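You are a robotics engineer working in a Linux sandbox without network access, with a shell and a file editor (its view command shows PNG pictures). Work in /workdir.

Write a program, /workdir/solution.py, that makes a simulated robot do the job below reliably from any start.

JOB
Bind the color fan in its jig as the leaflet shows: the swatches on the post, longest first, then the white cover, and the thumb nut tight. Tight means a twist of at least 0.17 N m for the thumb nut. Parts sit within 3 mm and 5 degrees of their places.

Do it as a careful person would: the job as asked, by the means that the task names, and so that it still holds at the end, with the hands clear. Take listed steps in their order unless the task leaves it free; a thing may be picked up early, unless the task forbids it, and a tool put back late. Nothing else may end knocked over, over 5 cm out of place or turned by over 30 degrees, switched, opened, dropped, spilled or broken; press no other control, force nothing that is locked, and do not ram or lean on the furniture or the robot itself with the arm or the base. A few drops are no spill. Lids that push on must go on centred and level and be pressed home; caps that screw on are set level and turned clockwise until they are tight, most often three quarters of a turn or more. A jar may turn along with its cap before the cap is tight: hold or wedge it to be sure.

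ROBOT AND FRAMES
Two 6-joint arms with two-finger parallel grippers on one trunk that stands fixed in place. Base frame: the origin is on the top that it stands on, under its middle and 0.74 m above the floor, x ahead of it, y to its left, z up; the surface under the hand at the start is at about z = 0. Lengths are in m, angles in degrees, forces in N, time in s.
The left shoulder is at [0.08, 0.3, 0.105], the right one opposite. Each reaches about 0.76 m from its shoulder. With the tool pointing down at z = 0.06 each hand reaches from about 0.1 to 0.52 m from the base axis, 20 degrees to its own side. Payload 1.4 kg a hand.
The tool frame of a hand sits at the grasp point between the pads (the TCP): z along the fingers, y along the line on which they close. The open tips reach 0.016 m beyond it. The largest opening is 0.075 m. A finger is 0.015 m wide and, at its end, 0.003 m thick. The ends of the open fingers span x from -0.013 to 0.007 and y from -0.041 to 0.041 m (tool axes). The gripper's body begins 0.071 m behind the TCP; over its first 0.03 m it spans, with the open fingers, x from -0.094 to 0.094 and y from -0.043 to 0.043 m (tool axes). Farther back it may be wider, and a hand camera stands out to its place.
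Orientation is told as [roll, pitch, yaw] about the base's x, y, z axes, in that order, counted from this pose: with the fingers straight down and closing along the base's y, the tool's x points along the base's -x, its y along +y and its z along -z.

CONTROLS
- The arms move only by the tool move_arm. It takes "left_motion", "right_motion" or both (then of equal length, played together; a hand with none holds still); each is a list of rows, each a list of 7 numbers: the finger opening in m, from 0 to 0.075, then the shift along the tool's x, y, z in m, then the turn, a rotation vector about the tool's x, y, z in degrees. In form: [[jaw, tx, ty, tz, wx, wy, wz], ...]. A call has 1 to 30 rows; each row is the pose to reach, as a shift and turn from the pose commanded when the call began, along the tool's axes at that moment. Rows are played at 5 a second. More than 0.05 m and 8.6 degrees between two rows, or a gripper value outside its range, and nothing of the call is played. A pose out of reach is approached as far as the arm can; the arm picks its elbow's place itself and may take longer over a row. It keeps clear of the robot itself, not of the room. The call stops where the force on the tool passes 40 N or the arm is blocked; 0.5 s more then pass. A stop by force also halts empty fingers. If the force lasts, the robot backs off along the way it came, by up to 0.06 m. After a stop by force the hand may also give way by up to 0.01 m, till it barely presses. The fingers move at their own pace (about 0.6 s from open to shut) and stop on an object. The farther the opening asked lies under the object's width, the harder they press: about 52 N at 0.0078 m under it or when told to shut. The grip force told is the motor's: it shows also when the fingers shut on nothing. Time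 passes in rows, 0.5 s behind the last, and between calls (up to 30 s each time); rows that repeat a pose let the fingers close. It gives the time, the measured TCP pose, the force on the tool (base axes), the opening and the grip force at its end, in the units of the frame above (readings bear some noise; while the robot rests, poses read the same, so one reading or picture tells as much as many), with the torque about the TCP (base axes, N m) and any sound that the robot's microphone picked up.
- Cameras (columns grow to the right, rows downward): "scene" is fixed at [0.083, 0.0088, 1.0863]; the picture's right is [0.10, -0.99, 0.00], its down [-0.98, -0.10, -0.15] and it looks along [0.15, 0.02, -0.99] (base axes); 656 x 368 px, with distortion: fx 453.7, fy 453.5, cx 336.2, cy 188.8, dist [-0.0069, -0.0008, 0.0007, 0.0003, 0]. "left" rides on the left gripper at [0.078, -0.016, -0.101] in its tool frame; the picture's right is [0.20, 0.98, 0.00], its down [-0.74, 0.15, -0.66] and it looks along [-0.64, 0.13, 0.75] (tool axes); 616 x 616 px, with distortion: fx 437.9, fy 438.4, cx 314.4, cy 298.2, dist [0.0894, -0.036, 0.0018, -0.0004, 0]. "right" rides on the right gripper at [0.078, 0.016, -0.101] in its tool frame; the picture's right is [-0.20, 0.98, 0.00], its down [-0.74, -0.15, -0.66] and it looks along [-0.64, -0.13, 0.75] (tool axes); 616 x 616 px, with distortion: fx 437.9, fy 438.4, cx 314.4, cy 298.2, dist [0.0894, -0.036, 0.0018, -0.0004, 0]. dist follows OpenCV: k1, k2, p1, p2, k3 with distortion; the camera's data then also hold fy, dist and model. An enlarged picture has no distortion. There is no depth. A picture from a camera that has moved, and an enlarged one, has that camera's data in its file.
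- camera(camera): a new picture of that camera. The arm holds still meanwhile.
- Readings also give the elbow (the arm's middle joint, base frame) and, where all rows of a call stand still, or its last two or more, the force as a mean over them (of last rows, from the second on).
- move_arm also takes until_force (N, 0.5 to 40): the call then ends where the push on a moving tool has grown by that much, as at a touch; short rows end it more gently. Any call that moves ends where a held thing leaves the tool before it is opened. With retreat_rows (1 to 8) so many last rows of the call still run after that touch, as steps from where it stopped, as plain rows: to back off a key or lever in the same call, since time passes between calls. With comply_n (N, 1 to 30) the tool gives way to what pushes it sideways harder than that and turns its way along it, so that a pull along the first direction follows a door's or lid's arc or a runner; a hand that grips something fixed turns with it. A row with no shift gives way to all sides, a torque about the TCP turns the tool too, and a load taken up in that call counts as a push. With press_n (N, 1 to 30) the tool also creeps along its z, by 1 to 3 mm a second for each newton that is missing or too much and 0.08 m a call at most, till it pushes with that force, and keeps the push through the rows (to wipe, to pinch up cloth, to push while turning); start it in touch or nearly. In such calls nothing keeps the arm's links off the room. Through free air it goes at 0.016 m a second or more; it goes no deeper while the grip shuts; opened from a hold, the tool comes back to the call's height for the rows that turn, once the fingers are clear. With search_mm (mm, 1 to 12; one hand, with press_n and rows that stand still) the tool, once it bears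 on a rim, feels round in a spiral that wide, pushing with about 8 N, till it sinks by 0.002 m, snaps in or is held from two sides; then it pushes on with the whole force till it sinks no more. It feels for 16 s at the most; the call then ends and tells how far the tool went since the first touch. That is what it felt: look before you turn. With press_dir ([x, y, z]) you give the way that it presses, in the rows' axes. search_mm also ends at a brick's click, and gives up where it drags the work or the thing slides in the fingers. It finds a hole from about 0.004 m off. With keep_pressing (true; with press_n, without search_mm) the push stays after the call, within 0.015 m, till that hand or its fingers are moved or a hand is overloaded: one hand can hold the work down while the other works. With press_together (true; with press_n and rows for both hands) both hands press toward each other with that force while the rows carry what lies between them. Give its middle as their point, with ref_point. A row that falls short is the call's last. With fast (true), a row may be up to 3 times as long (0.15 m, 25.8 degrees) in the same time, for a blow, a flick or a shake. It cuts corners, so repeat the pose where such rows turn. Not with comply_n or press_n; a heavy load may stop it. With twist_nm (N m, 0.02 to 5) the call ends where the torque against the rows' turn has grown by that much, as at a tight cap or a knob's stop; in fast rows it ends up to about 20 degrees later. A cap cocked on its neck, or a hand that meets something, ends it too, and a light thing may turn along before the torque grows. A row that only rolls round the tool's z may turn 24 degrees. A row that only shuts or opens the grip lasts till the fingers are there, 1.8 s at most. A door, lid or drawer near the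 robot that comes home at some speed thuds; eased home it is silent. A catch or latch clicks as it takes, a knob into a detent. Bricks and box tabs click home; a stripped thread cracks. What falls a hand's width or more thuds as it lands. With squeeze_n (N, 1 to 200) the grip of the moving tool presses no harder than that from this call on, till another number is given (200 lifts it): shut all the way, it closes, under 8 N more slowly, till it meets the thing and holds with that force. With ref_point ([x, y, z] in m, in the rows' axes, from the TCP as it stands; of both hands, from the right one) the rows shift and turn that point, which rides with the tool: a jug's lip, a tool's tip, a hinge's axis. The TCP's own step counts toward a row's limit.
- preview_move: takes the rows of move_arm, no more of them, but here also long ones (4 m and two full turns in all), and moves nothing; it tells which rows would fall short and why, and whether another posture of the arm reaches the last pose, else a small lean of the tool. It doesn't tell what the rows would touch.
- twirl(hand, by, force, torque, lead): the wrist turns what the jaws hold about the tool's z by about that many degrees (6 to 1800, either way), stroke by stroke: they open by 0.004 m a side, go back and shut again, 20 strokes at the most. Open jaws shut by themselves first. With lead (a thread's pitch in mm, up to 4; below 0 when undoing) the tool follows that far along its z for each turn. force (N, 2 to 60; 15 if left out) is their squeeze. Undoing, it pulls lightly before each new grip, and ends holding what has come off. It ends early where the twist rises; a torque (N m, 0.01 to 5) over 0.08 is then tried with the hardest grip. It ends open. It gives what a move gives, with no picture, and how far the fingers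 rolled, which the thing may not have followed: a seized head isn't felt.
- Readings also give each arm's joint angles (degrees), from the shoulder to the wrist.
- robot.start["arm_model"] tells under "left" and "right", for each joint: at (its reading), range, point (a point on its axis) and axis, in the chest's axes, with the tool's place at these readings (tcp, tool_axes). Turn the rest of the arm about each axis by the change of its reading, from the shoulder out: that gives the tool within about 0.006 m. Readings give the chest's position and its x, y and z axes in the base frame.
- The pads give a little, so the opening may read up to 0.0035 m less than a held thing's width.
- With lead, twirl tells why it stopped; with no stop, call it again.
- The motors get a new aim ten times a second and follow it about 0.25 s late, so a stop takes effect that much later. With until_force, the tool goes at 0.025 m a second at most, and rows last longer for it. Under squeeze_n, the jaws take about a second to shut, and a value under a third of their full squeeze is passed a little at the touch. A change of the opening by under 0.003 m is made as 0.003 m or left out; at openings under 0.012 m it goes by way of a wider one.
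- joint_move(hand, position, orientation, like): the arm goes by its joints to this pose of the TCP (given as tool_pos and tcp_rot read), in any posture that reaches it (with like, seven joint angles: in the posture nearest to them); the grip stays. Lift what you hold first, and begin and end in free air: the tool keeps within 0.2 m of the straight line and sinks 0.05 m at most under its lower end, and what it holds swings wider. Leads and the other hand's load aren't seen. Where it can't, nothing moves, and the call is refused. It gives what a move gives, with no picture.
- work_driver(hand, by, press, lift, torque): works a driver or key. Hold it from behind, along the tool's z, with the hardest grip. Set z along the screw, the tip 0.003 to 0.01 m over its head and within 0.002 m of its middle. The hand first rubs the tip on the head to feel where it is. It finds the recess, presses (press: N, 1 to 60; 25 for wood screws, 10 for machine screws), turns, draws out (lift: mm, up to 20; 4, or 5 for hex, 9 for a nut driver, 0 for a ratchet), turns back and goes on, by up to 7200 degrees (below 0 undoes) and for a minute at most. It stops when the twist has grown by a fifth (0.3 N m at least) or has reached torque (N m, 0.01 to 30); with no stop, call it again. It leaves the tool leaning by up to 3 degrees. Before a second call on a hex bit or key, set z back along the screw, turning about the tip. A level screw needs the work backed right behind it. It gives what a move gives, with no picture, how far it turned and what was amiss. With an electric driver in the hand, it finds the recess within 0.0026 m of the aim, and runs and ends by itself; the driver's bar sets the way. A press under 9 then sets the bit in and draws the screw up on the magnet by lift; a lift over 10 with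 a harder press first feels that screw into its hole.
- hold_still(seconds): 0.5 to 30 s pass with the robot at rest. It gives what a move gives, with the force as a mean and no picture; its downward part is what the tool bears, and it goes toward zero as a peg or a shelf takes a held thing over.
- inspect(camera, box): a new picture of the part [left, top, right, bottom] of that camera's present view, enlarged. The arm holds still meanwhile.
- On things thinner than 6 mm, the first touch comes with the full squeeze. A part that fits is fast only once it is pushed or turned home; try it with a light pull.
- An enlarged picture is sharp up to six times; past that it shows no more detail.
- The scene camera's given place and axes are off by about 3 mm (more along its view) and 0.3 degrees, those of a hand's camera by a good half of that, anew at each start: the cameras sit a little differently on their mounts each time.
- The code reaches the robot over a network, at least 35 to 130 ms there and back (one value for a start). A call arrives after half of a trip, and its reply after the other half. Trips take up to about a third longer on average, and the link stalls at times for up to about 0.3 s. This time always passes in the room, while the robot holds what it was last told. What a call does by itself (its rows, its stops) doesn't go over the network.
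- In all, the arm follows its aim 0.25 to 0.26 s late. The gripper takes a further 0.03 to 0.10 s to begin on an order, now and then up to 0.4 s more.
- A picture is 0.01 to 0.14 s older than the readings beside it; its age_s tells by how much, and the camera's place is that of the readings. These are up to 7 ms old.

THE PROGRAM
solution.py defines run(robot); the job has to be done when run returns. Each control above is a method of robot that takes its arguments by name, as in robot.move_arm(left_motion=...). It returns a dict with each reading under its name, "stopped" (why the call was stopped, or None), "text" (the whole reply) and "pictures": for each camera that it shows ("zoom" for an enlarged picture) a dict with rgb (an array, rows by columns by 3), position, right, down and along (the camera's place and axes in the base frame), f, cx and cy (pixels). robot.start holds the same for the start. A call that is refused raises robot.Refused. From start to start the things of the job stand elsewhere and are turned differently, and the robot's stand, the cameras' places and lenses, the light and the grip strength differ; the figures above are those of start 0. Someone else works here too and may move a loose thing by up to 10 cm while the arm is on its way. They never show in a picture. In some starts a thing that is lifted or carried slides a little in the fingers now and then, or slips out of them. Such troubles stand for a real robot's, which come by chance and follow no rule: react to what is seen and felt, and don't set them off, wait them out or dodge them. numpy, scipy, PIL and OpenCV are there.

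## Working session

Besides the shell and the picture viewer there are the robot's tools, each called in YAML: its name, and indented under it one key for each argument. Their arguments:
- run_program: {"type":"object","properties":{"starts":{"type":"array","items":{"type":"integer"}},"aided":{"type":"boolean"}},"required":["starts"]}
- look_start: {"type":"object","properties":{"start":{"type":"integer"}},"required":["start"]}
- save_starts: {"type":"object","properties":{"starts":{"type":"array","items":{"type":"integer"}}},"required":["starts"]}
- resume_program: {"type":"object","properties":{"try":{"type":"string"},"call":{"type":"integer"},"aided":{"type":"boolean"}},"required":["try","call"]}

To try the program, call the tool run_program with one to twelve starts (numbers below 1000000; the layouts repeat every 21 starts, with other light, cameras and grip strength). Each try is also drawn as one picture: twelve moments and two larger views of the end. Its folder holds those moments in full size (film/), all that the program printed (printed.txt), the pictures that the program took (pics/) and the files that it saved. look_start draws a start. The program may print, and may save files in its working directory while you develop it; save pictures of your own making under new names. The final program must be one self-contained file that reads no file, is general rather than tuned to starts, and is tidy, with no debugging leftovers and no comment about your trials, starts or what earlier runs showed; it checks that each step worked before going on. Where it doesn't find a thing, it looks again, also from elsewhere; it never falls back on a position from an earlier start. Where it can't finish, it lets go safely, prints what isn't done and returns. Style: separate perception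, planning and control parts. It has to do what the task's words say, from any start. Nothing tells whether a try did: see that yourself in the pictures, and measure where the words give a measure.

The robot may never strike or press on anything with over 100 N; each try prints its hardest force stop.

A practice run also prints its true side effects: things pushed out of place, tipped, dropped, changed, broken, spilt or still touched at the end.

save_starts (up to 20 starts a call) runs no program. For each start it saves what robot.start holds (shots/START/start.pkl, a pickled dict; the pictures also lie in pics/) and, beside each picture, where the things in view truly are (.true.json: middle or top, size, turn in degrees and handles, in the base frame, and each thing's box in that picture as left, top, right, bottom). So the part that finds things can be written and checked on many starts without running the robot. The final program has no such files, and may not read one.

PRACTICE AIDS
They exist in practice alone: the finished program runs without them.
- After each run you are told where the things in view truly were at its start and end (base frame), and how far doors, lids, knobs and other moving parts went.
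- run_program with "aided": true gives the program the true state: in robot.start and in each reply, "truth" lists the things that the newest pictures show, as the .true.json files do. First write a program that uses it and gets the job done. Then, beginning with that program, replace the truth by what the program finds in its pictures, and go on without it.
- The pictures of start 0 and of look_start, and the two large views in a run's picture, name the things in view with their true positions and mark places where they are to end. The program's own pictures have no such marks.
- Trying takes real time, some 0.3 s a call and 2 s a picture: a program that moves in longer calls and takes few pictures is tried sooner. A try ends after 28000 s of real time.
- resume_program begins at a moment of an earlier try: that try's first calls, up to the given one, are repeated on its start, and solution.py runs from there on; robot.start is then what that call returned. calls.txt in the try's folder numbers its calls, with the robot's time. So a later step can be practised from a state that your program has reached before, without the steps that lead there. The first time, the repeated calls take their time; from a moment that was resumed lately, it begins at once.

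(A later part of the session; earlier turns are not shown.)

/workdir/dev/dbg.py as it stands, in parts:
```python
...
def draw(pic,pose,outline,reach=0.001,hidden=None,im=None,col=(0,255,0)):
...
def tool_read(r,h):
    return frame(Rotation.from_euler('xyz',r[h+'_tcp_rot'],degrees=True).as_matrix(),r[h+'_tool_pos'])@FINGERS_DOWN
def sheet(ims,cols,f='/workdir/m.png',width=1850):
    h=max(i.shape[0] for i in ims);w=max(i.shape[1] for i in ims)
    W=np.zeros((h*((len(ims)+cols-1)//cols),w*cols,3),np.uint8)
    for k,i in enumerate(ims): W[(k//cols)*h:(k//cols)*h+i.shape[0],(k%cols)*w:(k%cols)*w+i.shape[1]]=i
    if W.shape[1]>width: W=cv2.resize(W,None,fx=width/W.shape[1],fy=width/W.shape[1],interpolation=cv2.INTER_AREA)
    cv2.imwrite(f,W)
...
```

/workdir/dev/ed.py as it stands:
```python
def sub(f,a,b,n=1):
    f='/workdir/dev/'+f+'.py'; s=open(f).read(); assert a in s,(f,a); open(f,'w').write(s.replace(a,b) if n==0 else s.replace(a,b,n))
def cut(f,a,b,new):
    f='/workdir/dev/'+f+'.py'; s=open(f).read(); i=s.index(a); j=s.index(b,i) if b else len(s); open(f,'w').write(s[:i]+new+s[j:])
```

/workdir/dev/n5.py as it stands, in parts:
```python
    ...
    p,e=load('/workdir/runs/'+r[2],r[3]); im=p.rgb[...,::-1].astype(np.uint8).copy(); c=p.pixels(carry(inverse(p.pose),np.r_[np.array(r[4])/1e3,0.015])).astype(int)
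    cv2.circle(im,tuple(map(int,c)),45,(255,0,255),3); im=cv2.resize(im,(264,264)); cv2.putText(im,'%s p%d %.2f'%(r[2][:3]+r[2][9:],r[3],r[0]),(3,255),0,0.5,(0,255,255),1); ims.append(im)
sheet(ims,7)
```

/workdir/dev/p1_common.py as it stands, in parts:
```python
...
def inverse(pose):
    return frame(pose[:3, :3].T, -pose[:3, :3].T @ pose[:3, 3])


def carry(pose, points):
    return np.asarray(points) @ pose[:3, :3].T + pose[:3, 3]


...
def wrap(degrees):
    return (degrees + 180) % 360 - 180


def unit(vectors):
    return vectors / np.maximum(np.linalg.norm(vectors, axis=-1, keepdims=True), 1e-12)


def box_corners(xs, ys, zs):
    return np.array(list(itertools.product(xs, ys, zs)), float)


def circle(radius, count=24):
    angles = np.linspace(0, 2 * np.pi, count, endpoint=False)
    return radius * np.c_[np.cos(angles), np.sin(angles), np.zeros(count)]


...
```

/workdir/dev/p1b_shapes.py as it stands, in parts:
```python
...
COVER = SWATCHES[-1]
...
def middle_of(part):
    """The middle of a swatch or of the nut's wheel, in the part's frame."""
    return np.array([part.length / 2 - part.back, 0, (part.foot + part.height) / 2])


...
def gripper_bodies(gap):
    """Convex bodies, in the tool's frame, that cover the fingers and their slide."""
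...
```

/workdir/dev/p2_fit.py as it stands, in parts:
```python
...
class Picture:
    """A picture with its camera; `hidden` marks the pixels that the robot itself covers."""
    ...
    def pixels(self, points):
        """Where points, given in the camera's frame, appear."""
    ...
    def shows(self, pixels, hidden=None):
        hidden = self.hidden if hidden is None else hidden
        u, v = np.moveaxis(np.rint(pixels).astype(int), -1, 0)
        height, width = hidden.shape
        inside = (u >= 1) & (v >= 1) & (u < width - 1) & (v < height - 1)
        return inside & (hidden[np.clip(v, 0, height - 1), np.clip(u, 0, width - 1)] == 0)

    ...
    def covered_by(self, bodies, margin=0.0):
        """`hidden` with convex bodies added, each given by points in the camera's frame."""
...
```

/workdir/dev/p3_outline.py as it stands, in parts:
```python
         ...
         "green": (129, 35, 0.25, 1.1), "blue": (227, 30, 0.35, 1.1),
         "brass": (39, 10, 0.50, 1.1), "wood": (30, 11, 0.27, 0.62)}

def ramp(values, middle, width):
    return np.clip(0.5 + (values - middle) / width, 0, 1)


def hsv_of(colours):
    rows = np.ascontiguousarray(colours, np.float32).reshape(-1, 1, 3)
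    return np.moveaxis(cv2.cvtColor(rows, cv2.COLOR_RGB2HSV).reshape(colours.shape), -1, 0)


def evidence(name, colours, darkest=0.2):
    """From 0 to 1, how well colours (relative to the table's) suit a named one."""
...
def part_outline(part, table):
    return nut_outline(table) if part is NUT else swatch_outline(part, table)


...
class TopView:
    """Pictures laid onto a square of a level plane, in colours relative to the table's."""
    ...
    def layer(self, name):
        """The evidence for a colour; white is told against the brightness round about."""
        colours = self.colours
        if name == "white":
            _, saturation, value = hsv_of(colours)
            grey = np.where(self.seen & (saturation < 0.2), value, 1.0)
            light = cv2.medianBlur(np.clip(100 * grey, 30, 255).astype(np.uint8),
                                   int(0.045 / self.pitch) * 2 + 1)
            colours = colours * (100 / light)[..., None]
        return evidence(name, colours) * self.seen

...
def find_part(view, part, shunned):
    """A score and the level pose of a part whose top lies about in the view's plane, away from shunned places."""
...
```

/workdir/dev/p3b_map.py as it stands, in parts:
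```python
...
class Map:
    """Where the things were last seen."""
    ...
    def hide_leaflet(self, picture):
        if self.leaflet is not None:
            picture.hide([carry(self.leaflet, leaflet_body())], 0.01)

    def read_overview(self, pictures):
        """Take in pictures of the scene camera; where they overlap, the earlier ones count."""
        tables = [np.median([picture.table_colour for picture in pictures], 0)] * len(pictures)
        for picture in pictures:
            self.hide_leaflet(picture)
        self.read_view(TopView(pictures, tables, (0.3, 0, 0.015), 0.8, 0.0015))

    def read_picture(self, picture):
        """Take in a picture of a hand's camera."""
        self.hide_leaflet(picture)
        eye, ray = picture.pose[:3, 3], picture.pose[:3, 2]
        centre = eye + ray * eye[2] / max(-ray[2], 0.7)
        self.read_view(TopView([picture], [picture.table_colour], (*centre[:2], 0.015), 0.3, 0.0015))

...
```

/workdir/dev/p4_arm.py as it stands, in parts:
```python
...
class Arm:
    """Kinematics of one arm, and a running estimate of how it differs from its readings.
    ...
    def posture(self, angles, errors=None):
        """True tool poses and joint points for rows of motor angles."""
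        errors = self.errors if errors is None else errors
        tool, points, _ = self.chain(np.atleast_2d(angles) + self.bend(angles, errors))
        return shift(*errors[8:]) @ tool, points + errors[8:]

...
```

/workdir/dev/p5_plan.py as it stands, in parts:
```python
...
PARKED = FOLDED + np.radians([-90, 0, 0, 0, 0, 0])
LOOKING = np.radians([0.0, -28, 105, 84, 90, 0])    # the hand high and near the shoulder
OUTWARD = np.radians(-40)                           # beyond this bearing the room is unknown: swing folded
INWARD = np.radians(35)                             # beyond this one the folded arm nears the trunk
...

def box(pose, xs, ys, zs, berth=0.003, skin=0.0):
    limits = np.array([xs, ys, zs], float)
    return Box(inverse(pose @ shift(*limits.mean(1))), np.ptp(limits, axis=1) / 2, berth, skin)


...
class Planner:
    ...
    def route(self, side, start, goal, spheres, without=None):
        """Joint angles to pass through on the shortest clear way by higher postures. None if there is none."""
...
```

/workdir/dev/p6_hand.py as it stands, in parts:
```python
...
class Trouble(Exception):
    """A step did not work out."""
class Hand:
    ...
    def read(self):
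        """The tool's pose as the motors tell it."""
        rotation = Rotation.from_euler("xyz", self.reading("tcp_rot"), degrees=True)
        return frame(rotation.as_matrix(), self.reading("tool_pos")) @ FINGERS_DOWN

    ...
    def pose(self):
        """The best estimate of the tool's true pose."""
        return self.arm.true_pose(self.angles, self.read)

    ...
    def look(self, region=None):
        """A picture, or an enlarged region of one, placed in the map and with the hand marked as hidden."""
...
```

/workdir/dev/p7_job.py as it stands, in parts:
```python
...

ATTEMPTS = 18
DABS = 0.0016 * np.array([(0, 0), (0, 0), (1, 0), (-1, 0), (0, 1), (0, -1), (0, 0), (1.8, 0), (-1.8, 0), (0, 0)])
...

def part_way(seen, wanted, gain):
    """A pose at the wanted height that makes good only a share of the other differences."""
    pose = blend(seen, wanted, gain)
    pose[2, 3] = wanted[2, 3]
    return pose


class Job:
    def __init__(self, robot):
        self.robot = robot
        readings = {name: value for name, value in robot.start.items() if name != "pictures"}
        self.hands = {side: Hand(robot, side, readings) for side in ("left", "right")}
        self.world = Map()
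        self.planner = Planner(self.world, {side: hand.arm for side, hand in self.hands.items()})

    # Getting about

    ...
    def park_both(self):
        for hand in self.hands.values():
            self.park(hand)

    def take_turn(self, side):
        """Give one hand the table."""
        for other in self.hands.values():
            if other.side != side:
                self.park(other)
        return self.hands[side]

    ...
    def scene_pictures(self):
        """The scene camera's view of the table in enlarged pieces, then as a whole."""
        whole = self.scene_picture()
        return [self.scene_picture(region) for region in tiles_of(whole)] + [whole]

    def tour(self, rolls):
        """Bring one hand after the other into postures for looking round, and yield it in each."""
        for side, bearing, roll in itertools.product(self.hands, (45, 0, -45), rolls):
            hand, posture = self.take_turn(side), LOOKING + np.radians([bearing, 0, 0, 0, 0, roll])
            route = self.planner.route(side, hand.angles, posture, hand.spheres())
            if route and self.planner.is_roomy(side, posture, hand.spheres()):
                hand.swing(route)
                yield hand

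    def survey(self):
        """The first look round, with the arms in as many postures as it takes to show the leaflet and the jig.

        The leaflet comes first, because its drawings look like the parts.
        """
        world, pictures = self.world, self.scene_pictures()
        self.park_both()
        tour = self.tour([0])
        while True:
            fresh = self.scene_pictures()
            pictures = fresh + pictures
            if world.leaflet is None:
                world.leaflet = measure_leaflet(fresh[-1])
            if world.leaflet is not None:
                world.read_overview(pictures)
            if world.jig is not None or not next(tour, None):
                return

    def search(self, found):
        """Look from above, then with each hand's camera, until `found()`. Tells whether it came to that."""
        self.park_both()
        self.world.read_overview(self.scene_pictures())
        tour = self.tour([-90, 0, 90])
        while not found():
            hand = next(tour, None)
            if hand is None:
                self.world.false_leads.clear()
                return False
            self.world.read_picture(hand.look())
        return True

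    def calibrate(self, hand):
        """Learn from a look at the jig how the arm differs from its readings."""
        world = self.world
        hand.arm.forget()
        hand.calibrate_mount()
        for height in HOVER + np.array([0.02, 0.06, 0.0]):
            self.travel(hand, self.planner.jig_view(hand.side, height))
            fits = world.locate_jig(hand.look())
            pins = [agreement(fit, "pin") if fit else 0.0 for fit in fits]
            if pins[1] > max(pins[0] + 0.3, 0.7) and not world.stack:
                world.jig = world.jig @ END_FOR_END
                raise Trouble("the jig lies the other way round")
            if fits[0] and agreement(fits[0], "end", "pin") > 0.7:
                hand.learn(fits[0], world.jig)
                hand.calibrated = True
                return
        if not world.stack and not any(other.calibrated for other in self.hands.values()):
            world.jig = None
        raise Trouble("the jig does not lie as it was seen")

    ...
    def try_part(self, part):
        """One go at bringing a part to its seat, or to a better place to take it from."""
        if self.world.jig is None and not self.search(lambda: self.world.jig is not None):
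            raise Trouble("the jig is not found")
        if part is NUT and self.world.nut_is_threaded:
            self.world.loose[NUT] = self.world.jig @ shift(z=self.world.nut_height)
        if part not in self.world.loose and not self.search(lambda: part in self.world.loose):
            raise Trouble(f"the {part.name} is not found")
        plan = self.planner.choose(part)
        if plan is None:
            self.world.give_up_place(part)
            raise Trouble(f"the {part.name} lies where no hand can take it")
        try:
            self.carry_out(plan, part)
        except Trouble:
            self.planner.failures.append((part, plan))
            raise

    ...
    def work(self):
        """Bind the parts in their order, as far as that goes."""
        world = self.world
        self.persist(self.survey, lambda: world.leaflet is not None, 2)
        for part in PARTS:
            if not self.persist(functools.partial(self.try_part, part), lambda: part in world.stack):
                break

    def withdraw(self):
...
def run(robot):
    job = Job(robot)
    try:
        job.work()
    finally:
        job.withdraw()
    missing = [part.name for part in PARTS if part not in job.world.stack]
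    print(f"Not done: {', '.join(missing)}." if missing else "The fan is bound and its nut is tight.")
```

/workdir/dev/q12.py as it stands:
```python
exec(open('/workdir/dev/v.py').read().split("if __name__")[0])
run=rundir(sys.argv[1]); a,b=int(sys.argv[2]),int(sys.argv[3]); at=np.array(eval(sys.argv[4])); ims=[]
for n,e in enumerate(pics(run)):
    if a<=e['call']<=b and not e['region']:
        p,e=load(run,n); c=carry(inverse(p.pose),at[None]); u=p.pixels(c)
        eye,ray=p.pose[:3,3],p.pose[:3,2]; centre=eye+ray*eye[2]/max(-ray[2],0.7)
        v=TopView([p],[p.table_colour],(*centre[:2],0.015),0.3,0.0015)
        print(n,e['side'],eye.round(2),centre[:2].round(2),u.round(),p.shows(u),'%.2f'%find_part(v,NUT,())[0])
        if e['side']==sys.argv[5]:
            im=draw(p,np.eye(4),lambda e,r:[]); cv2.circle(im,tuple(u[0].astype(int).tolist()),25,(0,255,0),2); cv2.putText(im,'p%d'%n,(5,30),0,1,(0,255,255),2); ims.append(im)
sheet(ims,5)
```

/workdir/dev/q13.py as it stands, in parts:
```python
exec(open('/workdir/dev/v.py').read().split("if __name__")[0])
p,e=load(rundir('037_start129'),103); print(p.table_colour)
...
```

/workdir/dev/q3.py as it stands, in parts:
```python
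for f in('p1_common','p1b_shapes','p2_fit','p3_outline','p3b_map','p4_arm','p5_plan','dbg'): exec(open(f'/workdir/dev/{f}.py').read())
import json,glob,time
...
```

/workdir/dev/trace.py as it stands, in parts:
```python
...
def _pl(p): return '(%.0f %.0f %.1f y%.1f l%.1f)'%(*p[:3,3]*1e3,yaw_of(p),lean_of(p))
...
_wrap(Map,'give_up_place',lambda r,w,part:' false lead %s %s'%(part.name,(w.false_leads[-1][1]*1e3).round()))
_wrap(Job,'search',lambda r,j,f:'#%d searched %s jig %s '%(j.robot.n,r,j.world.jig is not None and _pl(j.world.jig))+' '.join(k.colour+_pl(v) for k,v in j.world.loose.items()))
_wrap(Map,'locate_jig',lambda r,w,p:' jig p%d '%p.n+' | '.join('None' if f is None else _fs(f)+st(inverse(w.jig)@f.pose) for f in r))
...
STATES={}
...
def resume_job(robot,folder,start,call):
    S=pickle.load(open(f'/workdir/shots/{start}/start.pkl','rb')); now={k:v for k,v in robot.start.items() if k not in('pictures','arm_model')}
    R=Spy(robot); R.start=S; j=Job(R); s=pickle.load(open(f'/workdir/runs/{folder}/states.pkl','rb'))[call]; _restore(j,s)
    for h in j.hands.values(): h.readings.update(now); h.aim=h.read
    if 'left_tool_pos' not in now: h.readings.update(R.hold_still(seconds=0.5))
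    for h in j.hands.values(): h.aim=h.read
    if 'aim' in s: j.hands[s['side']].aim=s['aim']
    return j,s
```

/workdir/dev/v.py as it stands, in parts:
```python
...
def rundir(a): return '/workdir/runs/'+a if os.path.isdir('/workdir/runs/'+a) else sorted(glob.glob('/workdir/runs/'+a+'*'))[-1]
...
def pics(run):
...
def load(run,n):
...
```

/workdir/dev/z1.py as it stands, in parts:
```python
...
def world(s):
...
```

```bash
cd /workdir; cat > dev/q14.py <<'E'
exec(open('/workdir/dev/q6.py').read().split("if __name__=='__main__':\n    print(len")[0])
S=pickle.load(open('/workdir/shots/0/start.pkl','rb')); arms={side:Arm(S['arm_model'][side],np.array(S['chest position'])) for side in('left','right')}
G=box_corners(np.arange(0.8,0,-0.02),np.arange(0.8,-0.8,-0.02),(0.01,)); shape=(40,80)
def cover(side,q):
    p=Picture(S['pictures'][side]); mount=inverse(tool_read(S,side))@p.pose; p.pose=arms[side].posture(np.radians(q))[0][0]@mount
    p.hidden=p.covered_by([carry(inverse(mount),b) for b in gripper_bodies(0.06)],0.0015)
    c=carry(inverse(p.pose),G[:,None]+circle(0.02,8)); ok=(p.shows(p.pixels(c))&(c[...,2]>0.02)).all(1)
    eye,ray=p.pose[:3,3],p.pose[:3,2]; centre=eye+ray*eye[2]/max(-ray[2],0.7)
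    return ok&(unit(eye-G)[:,2]>0.5)&(np.abs(G-centre)[:,:2].max(1)<0.28)
def show(sets):
    n=sum(cover(side,q).astype(int) for side in arms for q in sets).reshape(shape)
    r=np.min([np.linalg.norm((G-a.base)[:,:2],axis=1) for a in arms.values()],0).reshape(shape)
    for row,rr in zip(n[::2],r[::2]): print(''.join(' ' if d>0.66 or d<0.08 else '.' if v==0 else str(min(v,9)) for v,d in zip(row,rr)))
if __name__=='__main__':
    show([[b,-28,105,84,90,r] for b in(45,0,-45) for r in(-90,0,90)])
    for q in([0,-28,105,84,90,0],[0,0,80,86,90,0],[0,10,65,86,90,0],[0,20,50,86,90,0],[0,5,60,86,90,0],[0,15,50,86,90,0]):
        t=arms['right'].posture(np.radians(q))[0][0]; print(q,t[:3,3].round(3),t[:3,2].round(2))
E
python dev/q14.py
```

```text
                                                                                
                                                                                
                         .                             .                        
              .......................       .......................             
          ...............1111111111...........11111111111..............         
       ....11..........11111111111211111..11111111111111111.........11....      
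    ..111111211111113555443211111.1111111111111.111112344555311111112111111..   
  ....111111111222334555553233312122221122122221213333355555433222111111111.... 
......111111222213444455555233122122223545322211221333555554444322212111111.....
......112122212243335455555532444334446888643433444235555554533342212221211.....
......222222222333444455554545544445577888775444445545455553444333222222222.....
1111134444444344444445644445455554456678887664445555454444554444444344444443111.
11123334444444454444422344456555555566668666655555556544432244444554444444333211
11112223344444444553222333333222444443434343444432223233332223555444444433222111
11112111222344444432122333322214444455444445544444122233322212344444432221111111
.1111222212222233322222333222233345554444444555434322222332222233322222222221111
.1111111222222221122224222211444432223444443232344331222233222211222222221111111
.11111222222222....1222     1233333111113111113333221     2211....22222222211111
...11111111111.....121       1112221111...1111222111       221.....11111111111..
.111111111111.......11       .11122111.....11122111.       11.......111111111111
[0, -28, 105, 84, 90, 0] [ 0.219 -0.3    0.212] [ 0.35  0.   -0.94]
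[0, 0, 80, 86, 90, 0] [ 0.329 -0.3    0.229] [ 0.26  0.   -0.97]
[0, 10, 65, 86, 90, 0] [ 0.386 -0.3    0.247] [ 0.34  0.   -0.94]
[0, 20, 50, 86, 90, 0] [ 0.44  -0.3    0.257] [ 0.42  0.   -0.91]
[0, 5, 60, 86, 90, 0] [ 0.379 -0.3    0.297] [ 0.5   0.   -0.87]
[0, 15, 50, 86, 90, 0] [ 0.425 -0.3    0.288] [ 0.5   0.   -0.87]
```

```bash
cd /workdir; cat > dev/q15.py <<'E'
exec(open('/workdir/dev/v.py').read().split("if __name__")[0])
from multiprocessing import Pool
def one(s):
    run=rundir('037_start%d'%s); S=pickle.load(open(run+'/states.pkl','rb')); w=Map(); w.leaflet=S[min(S)]['world']['leaflet']; out=[]; ims=[]
    T={122:(0.255,-0.37),93:(0.462,-0.396),79:(0.184,-0.396),52:(0.334,-0.374),72:(0.462,-0.396),108:(0.307,-0.35),139:(0.271,-0.34),84:(0.374,-0.373)}[s]
    for n,e in enumerate(pics(run)):
        if e['region'] or e['part'] or e['stack']>5 or e['pose'][2,3]<0.15 : continue
        p,e=load(run,n); w.hide_leaflet(p); eye,ray=p.pose[:3,3],p.pose[:3,2]; centre=eye+ray*eye[2]/max(-ray[2],0.7)
        v=TopView([p],[p.table_colour],(*centre[:2],0.015),0.3,0.0015); sc,pose=find_part(v,COVER,())
        if sc>0.5:
            m=carry(pose,middle_of(COVER)); ok=np.linalg.norm(m[:2]-T)<0.07; out.append(('' if ok else 'FALSE ')+'p%d %.2f'%(n,sc))
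            if not ok and sc>0.6:
                im=draw(p,inverse(p.pose)@pose,part_outline(COVER,p.table_colour),0.004); cv2.putText(im,'%d p%d %.2f'%(s,n,sc),(5,30),0,1,(0,255,255),2); ims.append(im)
    return s,out,ims
if __name__=='__main__':
    with Pool(2) as P: R=P.map(one,[122,93,79,52,72,108,139,84])
    for r in R: print(r[0],r[1])
    sheet(sum([r[2] for r in R],[])[:10],5)
E
python dev/q15.py
```

```text
122 ['p11 0.74', 'FALSE p12 0.63', 'FALSE p45 0.51', 'p69 0.80', 'p70 0.82']
93 ['p12 0.79', 'FALSE p25 0.70', 'p57 0.57', 'p91 0.79', 'p92 0.76']
79 ['FALSE p25 0.74', 'p90 0.81', 'p91 0.73', 'FALSE p92 0.52', 'FALSE p93 0.52', 'FALSE p94 0.52', 'FALSE p95 0.54']
52 ['p2 0.53', 'FALSE p14 0.61', 'p15 0.54', 'p26 0.92', 'FALSE p47 0.68', 'p59 0.85', 'p60 0.83', 'p61 0.78']
72 ['p12 0.83', 'FALSE p24 0.71', 'FALSE p43 0.70', 'FALSE p44 0.73', 'p57 0.64', 'p81 0.52']
108 ['p10 0.60', 'p11 0.82', 'p77 0.82']
139 ['FALSE p9 0.59', 'p10 0.72', 'p19 0.80', 'p20 0.84', 'p78 0.79', 'p79 0.82']
84 ['p20 0.87', 'p70 0.81', 'p71 0.75']
```

View /workdir/m.png

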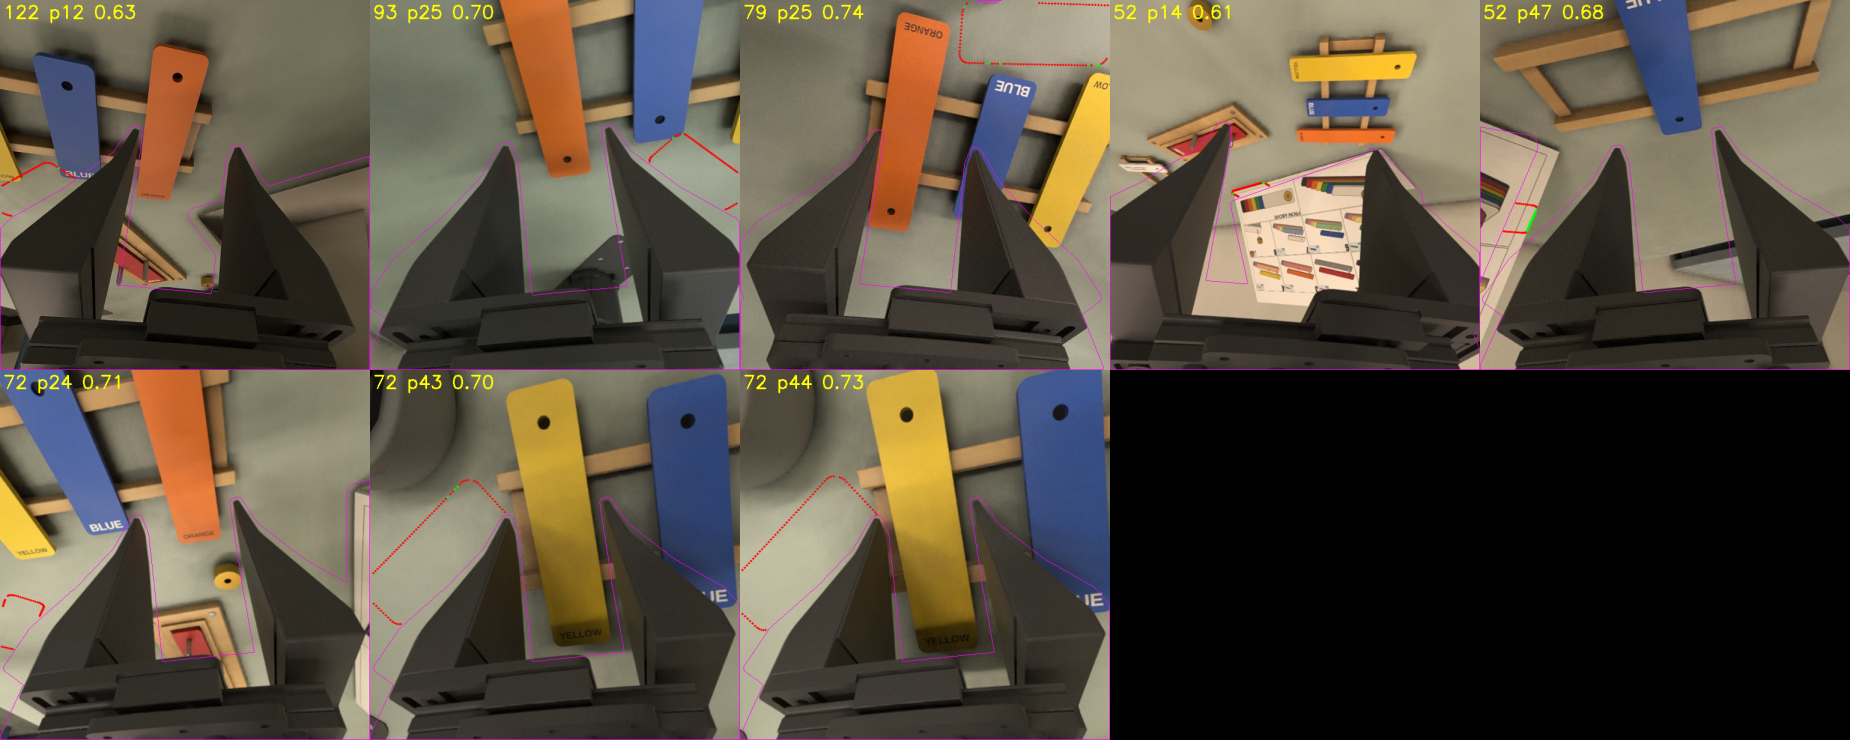

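```bash
cd /workdir; cat > dev/q16.py <<'E'
exec(open('/workdir/dev/v.py').read().split("if __name__")[0])
from multiprocessing import Pool
old=TopView.layer
def mk(w,floor):
    def layer(self,name):
        colours=self.colours
        _, saturation, value = hsv_of(colours)
        grey = (self.seen & (saturation < 0.2)).astype(np.float32)
        size = (int(w / self.pitch),) * 2
        usual = (cv2.blur(value * grey, size) + 0.01) / (cv2.blur(grey, size) + 0.01)
        if floor: usual=np.maximum(usual,1)
        light = cv2.medianBlur(np.clip(100 * np.where(grey, value, usual), 30, 255).astype(np.uint8), int(0.045 / self.pitch) * 2 + 1)
        return evidence(name, colours*(100/light)[...,None]) * self.seen
    return layer
V=[old,mk(0.12,0),mk(0.2,0),mk(0.12,1)]
def one(s):
    run=rundir('037_start%d'%s); S=pickle.load(open(run+'/states.pkl','rb')); w=Map(); w.leaflet=S[min(S)]['world']['leaflet']; out=[]
    T={122:(0.255,-0.37),93:(0.462,-0.396),79:(0.184,-0.396),52:(0.334,-0.374),72:(0.462,-0.396),108:(0.307,-0.35),139:(0.271,-0.34),84:(0.374,-0.373),47:(0.484,-0.407),140:(0.284,-0.36),50:(0.16,-0.355),129:(0.307,-0.35)}[s]
    for n,e in enumerate(pics(run)):
        if e['region'] or e['part'] or e['stack']>5 or e['pose'][2,3]<0.15 : continue
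        p,e=load(run,n); w.hide_leaflet(p); eye,ray=p.pose[:3,3],p.pose[:3,2]; centre=eye+ray*eye[2]/max(-ray[2],0.7)
        v=TopView([p],[p.table_colour],(*centre[:2],0.015),0.3,0.0015); r=[]
        for f in V:
            TopView.layer=f; sc,pose=find_part(v,COVER,()); r.append(sc*(1 if pose is not None and np.linalg.norm(carry(pose,middle_of(COVER))[:2]-T)<0.07 else -1))
        out.append(r)
    return out
if __name__=='__main__':
    with Pool(2) as P: R=np.array(sum(P.map(one,[122,93,79,52,72,108,139,84,47,140,50,129]),[]))
    for k in range(len(V)): print(k,'true',[(R[:,k]>t).sum() for t in(0.5,0.6,0.7)],'false',[(R[:,k]<-t).sum() for t in(0.5,0.6,0.7)])
E
time python dev/q16.py | sed 's/np.int64//g'
```

```text
0 true [(47), (39), (32)] false [(18), (9), (4)]
1 true [(45), (38), (27)] false [(6), (1), (0)]
2 true [(48), (40), (31)] false [(9), (4), (0)]
3 true [(44), (36), (27)] false [(6), (1), (0)]
real	0m49.290s
user	1m25.905s
sys	0m5.252s
```

```bash
cd /workdir; cat > /tmp/e.py <<'E'
exec(open('/workdir/dev/ed.py').read())
sub('p3_outline','''            grey = np.where(self.seen & (saturation < 0.2), value, 1.0)
            light = cv2.medianBlur(np.clip(100 * grey, 30, 255).astype(np.uint8),
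                                   int(0.045 / self.pitch) * 2 + 1)
''','''            grey, size = np.float32(self.seen & (saturation < 0.2)), (int(0.12 / self.pitch),) * 2
            usual = (cv2.blur(value * grey, size) + 0.01) / (cv2.blur(grey, size) + 0.01)
            light = cv2.medianBlur(np.clip(100 * np.where(grey, value, usual), 30, 255).astype(np.uint8),
                                   int(0.045 / self.pitch) * 2 + 1)
''')
sub('p3_outline','''"brass": (39, 10, 0.50, 1.1), "wood": (30, 11, 0.27, 0.62)}''','''"brass": (39, 10, 0.50, 1.1), "glaring brass": (50, 12, 0.24, 1.1), "wood": (30, 11, 0.27, 0.62)}''')
sub('p3_outline','''    return ramp(-np.abs(wrap(hue - middle)), -tolerance, 0.5 * tolerance) * ramp(value, darkest, 0.1) \\
        * ramp(saturation, least, 0.12) * ramp(-saturation, -most, 0.12)
''','''    suits = ramp(-np.abs(wrap(hue - middle)), -tolerance, 0.5 * tolerance) * ramp(value, darkest, 0.1) \\
        * ramp(saturation, least, 0.12) * ramp(-saturation, -most, 0.12)
    return np.maximum(suits, evidence("glaring brass", colours, 1.4)) if name == "brass" else suits
''')
sub('p5_plan','''LOOKING = np.radians([0.0, -28, 105, 84, 90, 0])    # the hand high and near the shoulder
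''','')
sub('p5_plan','''def box(pose, xs, ys''','''def lookouts(bearings, rolls, shoulder=-28, elbow=105):
    """Hands and postures from which to look round; the hand is high, and near its shoulder unless told otherwise."""
    return [(side, np.radians([bearing, shoulder, elbow, 84, 90, roll]))
            for side, bearing, roll in itertools.product(("left", "right"), bearings, rolls)]


SURVEY = lookouts((45, 0, -45), (0,))
SEARCH = lookouts((45, 0, -45), (-90, 0, 90)) + lookouts((22, -22, -67), (-90, 0, 90)) \\
    + lookouts((30, 0, -30), (-50, 0, 50), 5, 60)


def box(pose, xs, ys''')
cut('p7_job','    def tour(self, rolls):','            route = self.planner.route(side, hand.angles, posture','''    def tour(self, postures):
        """Bring the hands into those of the postures that are clear, and yield the hand in each."""
        for side, posture in postures:
            hand = self.take_turn(side)
''')
sub('p7_job','self.tour([0])','self.tour(SURVEY)')
cut('p7_job','    def search(self, found):','    def calibrate(','''    def search(self, name, found):
        """Look from above, then with each hand's camera, until `found()`."""
        while not found():
            if self.searches_left == 0:
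                raise Impasse(f"the {name} is not found within reach")
            self.park_both()
            self.world.read_overview(self.scene_pictures())
            tour = self.tour(SEARCH)
            while not found() and (hand := next(tour, None)):
                self.world.read_picture(hand.look())
            if not found():
                self.searches_left -= 1
                self.world.false_leads.clear()

''')
sub('p7_job','''        if self.world.jig is None and not self.search(lambda: self.world.jig is not None):
            raise Trouble("the jig is not found")
''','''        self.search("jig", lambda: self.world.jig is not None)
''')
sub('p7_job','''        if part not in self.world.loose and not self.search(lambda: part in self.world.loose):
            raise Trouble(f"the {part.name} is not found")
''','''        self.search(part.name, lambda: part in self.world.loose)
''')
sub('p7_job','''for side, hand in self.hands.items()})
''','''for side, hand in self.hands.items()})
        self.searches_left = 3  # that may come to nothing
''')
sub('p7_job','ATTEMPTS = 18','ATTEMPTS = 30')
sub('p7_job','''def part_way(''','''class Impasse(Exception):
    """The job cannot go on."""


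def part_way(''')
sub('p7_job','''        """Bind the parts in their order, as far as that goes."""''','''        """Bind the parts in their order."""''')
sub('p7_job','''lambda: part in world.stack):
                break
''','''lambda: part in world.stack):
                raise Impasse(f"the {part.name} does not get to its seat")
''')
sub('p7_job','''        job.work()
    finally:''','''        job.work()
    except Impasse as impasse:
        print(f"Giving up: {impasse}.")
    finally:''')
s=open('/workdir/dev/trace.py').read()
s=s.replace("lambda r,j,f:'#%d searched %s jig %s '%(j.robot.n,r,j.world.jig is not None and _pl(j.world.jig))+' '.join(k.colour+_pl(v) for k,v in j.world.loose.items()))","lambda r,j,name,f:None if j.robot.n in STATES and name=='jig' or j.robot.n-max(STATES)<3 else '#%d searched %s jig %s '%(j.robot.n,name,j.world.jig is not None and _pl(j.world.jig))+' '.join(k.colour+_pl(v) for k,v in j.world.loose.items()))")
open('/workdir/dev/trace.py','w').write(s)
E
python /tmp/e.py; awk 'length>120' dev/p*.py; python dev/q12.py 037_start129 300 311 "(0.117,-0.472,0.008)" right | tail -1; python dev/q10.py; python - <<'E'
exec(open('/workdir/dev/q14.py').read().split("if __name__=='__main__':\n    show")[0])
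show([np.degrees(q) for s,q in SEARCH if s=='left'])
E
python dev/s5.py | tail -12
```

```text
103 right [ 0.26 -0.33  0.33] [ 0.12 -0.6 ] [[201. 265.]] [ True] 0.91
6 ['no white']
7 ['no yellow']
12 ['no white']
15 ['no white']
16 ['jig [-4. 14.] -0', 'no yellow', 'no white', 'brass [-5. 14.] 0']
50 ['NO JIG', 'red [2. 1.] -180', 'no green', 'no white']
52 ['jig [-14.  20.] -178', 'red [-4. 13.] -177', 'no orange', 'no yellow', 'no blue', 'brass [-9. 16.] 0']
54 ['no white']
59 ['no yellow', 'no blue', 'no white']
72 ['jig [-14.   6.] -0', 'no red', 'no orange', 'no yellow', 'no green', 'blue [ -55. -624.] -158', 'no white']
79 ['no red', 'no orange', 'no yellow', 'no blue', 'no white']
84 ['jig [-2. 15.] -0', 'no orange', 'brass [-5. 16.] 0']
93 ['jig [-8. 13.] -0', 'no red', 'no orange', 'no yellow', 'no green', 'blue [ -15. -619.] -158', 'no white', 'brass [-166.  -33.] 0']
101 ['no yellow', 'no white']
108 ['no red', 'no orange', 'no blue', 'no white', 'no brass']
122 ['jig [ 4. -7.] -180']
129 ['no red', 'no orange', 'no blue', 'no white', 'no brass']
139 ['no red', 'white [561. 691.] 46']
140 ['jig [-4.  6.] -180', 'red [ 3. 23.] 0', 'orange [-1. 28.] -179', 'no yellow', 'green [ 4. 19.] 0', 'blue [ 6. 42.] 2', 'white [ 2. 22.] 0', 'no brass']
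                                                                                
                                                                                
                         4                             4                        
              44554554444455455666577       77566655455444445544554             
          4444455566555545565677777898888888987777765665555546655554444         
       3333553455555555777797888767899998899986677887977776555555544554333      
    3344444456565566899999988899987779999999887799987999999986655656644444433   
  22224555566768888899998968999899999999999999999899896989999888887766555442222 
22344455555889998999998898879989999987899997799999898888997999999999885555544432
24554455767788989999989998899899998887999997789999998998899899999898876675544554
22223255567777888899999999899999998899999999878999998989999899999988787655523222
22244777788888989998899999999999987999999999987899999999999988999788888877674431
33346666789999999988867998789999999999999999999999999878997788899999999876666433
33445556679888888786555665566555877776767676777775556555675556879888899766556443
45557665666788887655344565554436655688766668865566344555544435567888876676666555
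35555666656667786444555656555566656665556555666566655565555554446877766666665555
24455555666666553344546443323666653333444443343566552333454554433556666665555544
13333444456555532223654     1234443111113111113443221     4543222355566544443333
112322333333332...2243       1112231111...1111222111       4422...23333333322321
.12233223333322....132       .11122111.....11122111.       231....22333332233221
red swatch 173 moved pct [0.04 0.28 3.04] agree [0.82 0.85 0.89] colour [0.93 0.93 0.95]
orange swatch 184 moved pct [0.04 0.23 1.51] agree [0.82 0.86 0.92] colour [0.65 0.85 0.98]
yellow swatch 174 moved pct [0.05 0.24 0.76] agree [0.83 0.9  0.94] colour [0.95 0.97 1.  ]
green swatch 182 moved pct [0.04 0.17 2.29] agree [0.67 0.77 0.9 ] colour [0.85 0.87 0.88]
blue swatch 148 moved pct [0.01 0.09 0.6 ] agree [0.7  0.78 0.93] colour [0.89 0.89 0.9 ]
white cover 168 moved pct [0.02 0.08 0.33] agree [0.59 0.79 0.93] colour [0.95 0.96 0.98]
    022_start2 70 0.8 col 1.00 0.59 en 17/39 ho 5/24 si 41/44
thumb nut 463 moved pct [0.08 0.2  2.95] agree [0.26 0.82 0.9 ] colour [0.36 0.9  1.  ]
    023_start1 129 1.7 col 0.36 0.35 br 8/18 ho 4/24 si 25/63
    023_start1 140 2.8 col 0.64 0.26 br 5/17 ho 4/17 si 14/53
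```

```bash
cd /workdir; grep -n "SEATED" runs/031_start61/log.txt | cut -c1-100; sed -n '/TIGHTEN/,$p' runs/031_start61/log.txt | grep -v "follow\|gripped" | cut -c1-140 | head -70
```

```text
18: SEATED True red swatch [  0.73  -0.54   1.74 |  1.23 -1.66 -0.08] p10 0.82 en 16/21 ho 12/24 si 
33: SEATED True orange swatch [ -0.09   0.05   0.09 | -0.17 -0.07  0.16] p21 0.94 en 35/42 ho 18/24 
46: SEATED True yellow swatch [  0.11  -0.08   0.05 |  0.07 -0.20  0.02] p31 0.95 en 19/21 ho 19/24 
60: SEATED True green swatch [ -0.22  -0.22   0.27 |  0.21 -0.36  0.58] p42 0.91 en 41/42 ho 9/24 si
75: SEATED True blue swatch [  0.50   0.28   0.35 | -0.01 -0.10 -0.15] p52 0.96 en 30/30 ho 18/24 si
91: SEATED True white cover [ -0.33   0.12   0.79 | -0.42  0.27 -0.33] p64 0.94 en 41/42 ho 16/24 si
165: SEATED True thumb nut [  1.37   0.40  -0.47 |  0.35 -0.94 -0.11] p108 0.92 br 18/18 ho 18/24 si
TIGHTEN at 224 [ -0.55  -0.24  44.57 | -0.09  0.09 -44.40] lag [-0.7  1.3  4.2]
 held [  1.17   0.01  19.66 depth -3.5 p78 0.93 br 13/13 ho 19/24 si 31/31
 #227 post [ -0.15  -0.26  44.40 |  1.47 -0.28 -44.33] lag [-0.8  0.9  0.1] held [ 1.2  0.  19.7] jig [ 0.4  0.1 -0.5] | p78 0.93 br 13/13 h
 #232 screw 180 met False free [0.08]
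 held [  1.14   0.07  16.76 depth -0.6 p82 0.97 br 13/13 ho 22/24 si 29/29
 #238 post [  0.41   0.53  44.21 |  1.68 -0.81 -145.17] lag [-0.4  1.1  0.4] held [ 1.1  0.1 16.8] jig [-0.3 -0.5 -0.4] | p82 0.97 br 13/13 
 #243 screw 180 met False free [0.05]
 #246 post [  0.00   0.71  42.80 |  1.20 -0.26 -145.21] lag [0.2 0.9 1.3] held [ 0.5  0.  19.3] jig [-0.4 -0.3 -0.6] | p84 1.00 br 12/12 ho 
 #251 screw 180 met False free [0.07]
 #254 post [ -0.41   0.56  41.43 |  0.94 -0.22 -144.99] lag [-0.3  2.   1.2] held [ 1.3  0.  20.4] jig [-0.3 -0.1 -0.4] | p86 0.99 br 13/13 
 #259 screw 180 met False free [0.08]
 #262 post [  0.23   0.63  41.20 |  1.32 -0.33 -144.99] lag [-0.3  1.2  1.8] held [ 0.7  0.  21.1] jig [-0.6 -0.6 -0.4] | p88 1.00 br 13/13 
 #267 screw 180 met False free [0.05]
 #270 post [  0.27   0.53  41.10 |  1.08 -0.52 -144.60] lag [-0.1  0.8  1.1] held [ 0.4  0.  20.5] jig [-0.5 -0.5 -0.3] | p90 1.00 br 13/13 
 #275 screw 180 met False free [0.04]
 #278 post [  0.54  -0.21  40.70 |  1.04 -0.03 -144.95] lag [-0.8  0.6 -0.6] held [ 0.8  0.  19.4] jig [-0.3 -0.2 -0.6] | p92 1.00 br 12/12 
 #283 screw 180 met False free [-0.02]
 #288 post [  0.79   0.37  39.84 |  1.49 -0.90 -144.78] lag [-0.2  1.3  1.6] held [ 1.1  0.  19.6] jig [ 0.  -0.2 -0.6] | p95 0.91 br 12/12 
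 #293 screw 180 met False free [0.05]
 #296 post [  1.04  -0.13  39.61 |  0.92  0.04 -144.75] lag [-0.6  1.3  0.7] held [ 0.6  0.  18.6] jig [-0.6 -0.4 -0.3] | p97 0.92 br 11/11 
 #301 screw 180 met False free [0.06]
 #304 post [  0.98   0.03  39.00 |  0.94 -0.04 -144.98] lag [-0.3  0.7 -0.1] held [-0.3  0.  18.5] jig [-0.6 -0.6 -0.4] | p99 0.90 br 11/11 
 #309 screw 180 met False free [0.11]
 #312 post [  1.23  -0.43  38.61 |  0.99  0.08 -144.90] lag [-0.5  0.2 -0.4] held [-0.8  0.  18.5] jig [-0.8 -0.7 -0.3] | p101 0.95 br 11/11
 #317 screw 180 met False free [0.07]
 #320 post [  0.51   0.09  37.77 |  0.95 -0.08 -144.64] lag [-0.3  1.6  1.3] held [ 0.4  0.  21. ] jig [-0.5 -0.5 -0.3] | p103 1.00 br 12/12
 #324 screw 180 met True free [0.07]
 #329 post [  1.81   0.13  37.64 |  1.42 -0.06 -145.00] lag [ 0.4  2.3 -0.3] held [ 0.6  0.  19.4] jig [-0.4 -0.3 -0.4] | p106 0.84 br 13/13
 #330 dabbed [  1.59   0.55  37.23 |  1.54 -0.02 -145.00] lag [0.9 1.3 5.5]
 #331 wriggled [  1.50   0.18  37.39 |  1.66  0.46 -144.71] lag [0.4 1.4 6. ]
 #333 post [  1.27  -0.19  37.54 |  1.76  0.45 -144.57] lag [0.3 1.1 0.3] held [ 0.6  0.  19.4] jig [ 0.1 -0.1 -0.2] | p107 0.89 br 12/12 ho
 #345 STRAIN 0.33 free [0.08, 0.05, 0.07, 0.08, 0.05, 0.04, -0.02, 0.05, 0.06, 0.11, 0.07]
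 SEATED True thumb nut [  1.37   0.40  -0.47 |  0.35 -0.94 -0.11] p108 0.92 br 18/18 ho 18/24 si 61/63 t=513
The fan is bound and its nut is tight.
real time 2909
```

```bash
cd /workdir; for d in runs/031_start* runs/037_start*; do echo -n "${d#runs/} "; sed -n '/TIGHTEN/,$p' $d/log.txt | grep " post \[" | sed 's/.*post \[//; s/|.*//' | awk '{x[NR]=$1;y[NR]=$2} END{for(i=1;i<=NR;i++) printf "%.1f ",x[i]; printf "| y "; m=0; for(i=1;i<=NR;i++) if(y[i]*y[i]>m*m) m=y[i]; printf "%.1f",m}'; grep "SEATED.*nut" $d/log.txt | tail -1 | cut -c23-68; done
```

```text
031_start42 0.2 0.3 0.4 0.5 0.3 0.3 0.1 0.2 0.0 -0.3 0.0 0.0 0.1 0.2 | y -0.8 [ -0.26   0.21  -0.72 |  0.07 -0.30 -0.07] p1
031_start43 0.2 0.5 -0.2 -0.1 -0.3 -0.2 -0.7 -0.3 -0.5 -0.2 -0.4 -0.7 0.2 0.6 | y -1.1 [  0.14   0.33  -0.65 |  0.08 -0.29  0.00] p1
031_start44 -0.3 -0.7 -0.7 -0.9 -0.7 -0.6 -0.5 -0.9 -0.6 -0.3 -0.4 -0.6 0.3 | y -0.6 [  0.31   0.26  -0.40 |  0.01 -0.20  0.22] p1
031_start45 0.0 0.1 -0.2 0.2 -0.3 0.3 -0.1 0.1 -0.1 -0.8 0.5 0.3 -0.2 0.2 | y 0.6 [  0.21   0.49  -0.29 | -0.09 -0.19  0.03] p1
031_start47 | y 0.0031_start48 0.4 0.1 -0.7 -0.9 -0.7 -0.7 -0.6 -0.8 -0.8 -0.9 -1.1 -0.6 -0.2 0.1 0.2 0.3 | y -0.8 [  0.16   0.40  -0.78 |  0.30 -0.43 -0.09] p1
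031_start50 -0.9 -0.8 -1.0 -1.2 -1.1 -0.3 -0.8 -0.7 -0.9 -1.0 -0.5 -0.7 -0.7 -0.7 | y -1.0 [ -0.80  -0.52  -1.28 |  0.18 -0.58  0.07] p1
031_start52 | y 0.0031_start54 0.2 0.1 -0.6 -0.8 -0.5 0.1 -0.7 -0.4 -0.3 -0.5 -0.7 -0.8 -0.7 | y -0.6 [ -0.58   0.26  -0.35 | -0.09 -0.38 -0.24] p1
031_start56 -0.7 -0.6 -0.3 -0.6 -0.5 -0.6 -0.6 -0.6 -0.6 -0.7 -0.5 -0.3 -0.2 0.4 | y -0.7 [  0.31  -0.10  -0.36 |  0.16 -0.18  0.07] p1
031_start59 0.2 0.4 0.2 0.1 -0.3 -0.6 -0.1 0.3 -0.8 -0.8 -0.1 -0.7 -0.1 | y 0.8 [ -0.46   0.11  -0.96 |  0.07 -0.52  0.01] p1
031_start61 -0.1 0.4 0.0 -0.4 0.2 0.3 0.5 0.8 1.0 1.0 1.2 0.5 1.8 1.3 | y 0.7 [  1.37   0.40  -0.47 |  0.35 -0.94 -0.11] p1
037_start108 -0.2 -0.6 -0.5 -0.5 -0.6 -0.2 -0.8 -0.8 -0.7 -0.2 -0.6 0.2 -0.3 -0.2 | y 0.8 [ -0.49   0.41  -0.88 |  0.21 -0.51 -0.27] p1
037_start122 0.3 -0.5 -1.2 -0.4 -0.2 -0.7 -0.9 -0.4 -0.5 -0.6 -0.2 -1.0 -0.3 | y -0.8 [ -0.41  -0.07  -0.85 |  0.23 -0.34  0.00] p1
037_start129 | y 0.0037_start139 -0.8 -0.7 -0.6 -0.6 -0.5 -0.7 -0.6 -0.1 -0.5 -0.2 -0.7 -0.4 -0.2 0.4 | y -0.6 [  0.11  -0.12  -0.66 | -0.15 -0.35  0.18] p1
037_start140 0.4 -0.4 0.2 -0.1 -0.8 -0.9 -0.5 0.1 -0.4 0.1 -0.6 -0.7 -0.7 0.1 | y -1.4 [  0.22  -0.45  -0.62 |  0.11 -0.44 -0.07] p1
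037_start47 -0.5 -0.9 -0.8 -1.2 -1.0 -0.9 -0.9 -1.0 -0.9 -0.9 -0.8 -0.8 -0.6 | y 1.1 [ -0.46   0.41  -1.03 |  0.22 -0.44  0.08] p1
037_start50 0.1 -0.5 -0.8 -0.9 -0.8 -0.4 -0.7 -0.5 -0.8 -0.8 -0.7 -0.6 -0.7 0.1 | y -0.7 [ -0.19  -0.22  -1.42 |  0.20 -0.22  0.02] p1
037_start52 -0.2 -0.8 -0.5 -0.1 -0.7 -0.2 -0.8 -0.6 -0.6 -0.4 -0.8 -0.7 -0.6 | y -0.7 [ -0.33  -0.03  -0.70 |  0.20 -0.17  0.10] p1
037_start72 0.2 -0.2 -0.9 -0.6 -0.0 -0.7 -1.1 -0.9 -0.3 -0.8 -1.1 -0.8 -0.2 -0.3 | y 1.1 [ -0.03   0.57  -1.00 |  0.13 -0.17 -0.06] p1
037_start79 0.4 -0.6 -0.8 -0.6 -0.5 -0.8 -0.6 -0.8 -0.2 -0.6 -0.8 -0.8 -0.0 | y -0.5 [  0.04   0.05  -0.79 |  0.35 -0.42  0.21] p1
037_start84 -0.6 0.3 -0.3 -0.4 -0.1 -0.1 -0.7 -0.7 -0.5 -0.7 -0.6 -0.4 -0.2 0.1 | y -0.7 [  0.11  -0.21  -0.75 | -0.10 -0.61 -0.20] p1
037_start93 0.3 0.1 -0.8 -0.7 -0.9 -0.8 -0.7 -0.7 -0.7 -0.7 -0.7 -0.8 -0.9 0.0 | y -0.7 [ -0.28   0.31  -0.66 |  0.14 -0.38 -0.21] p1
```

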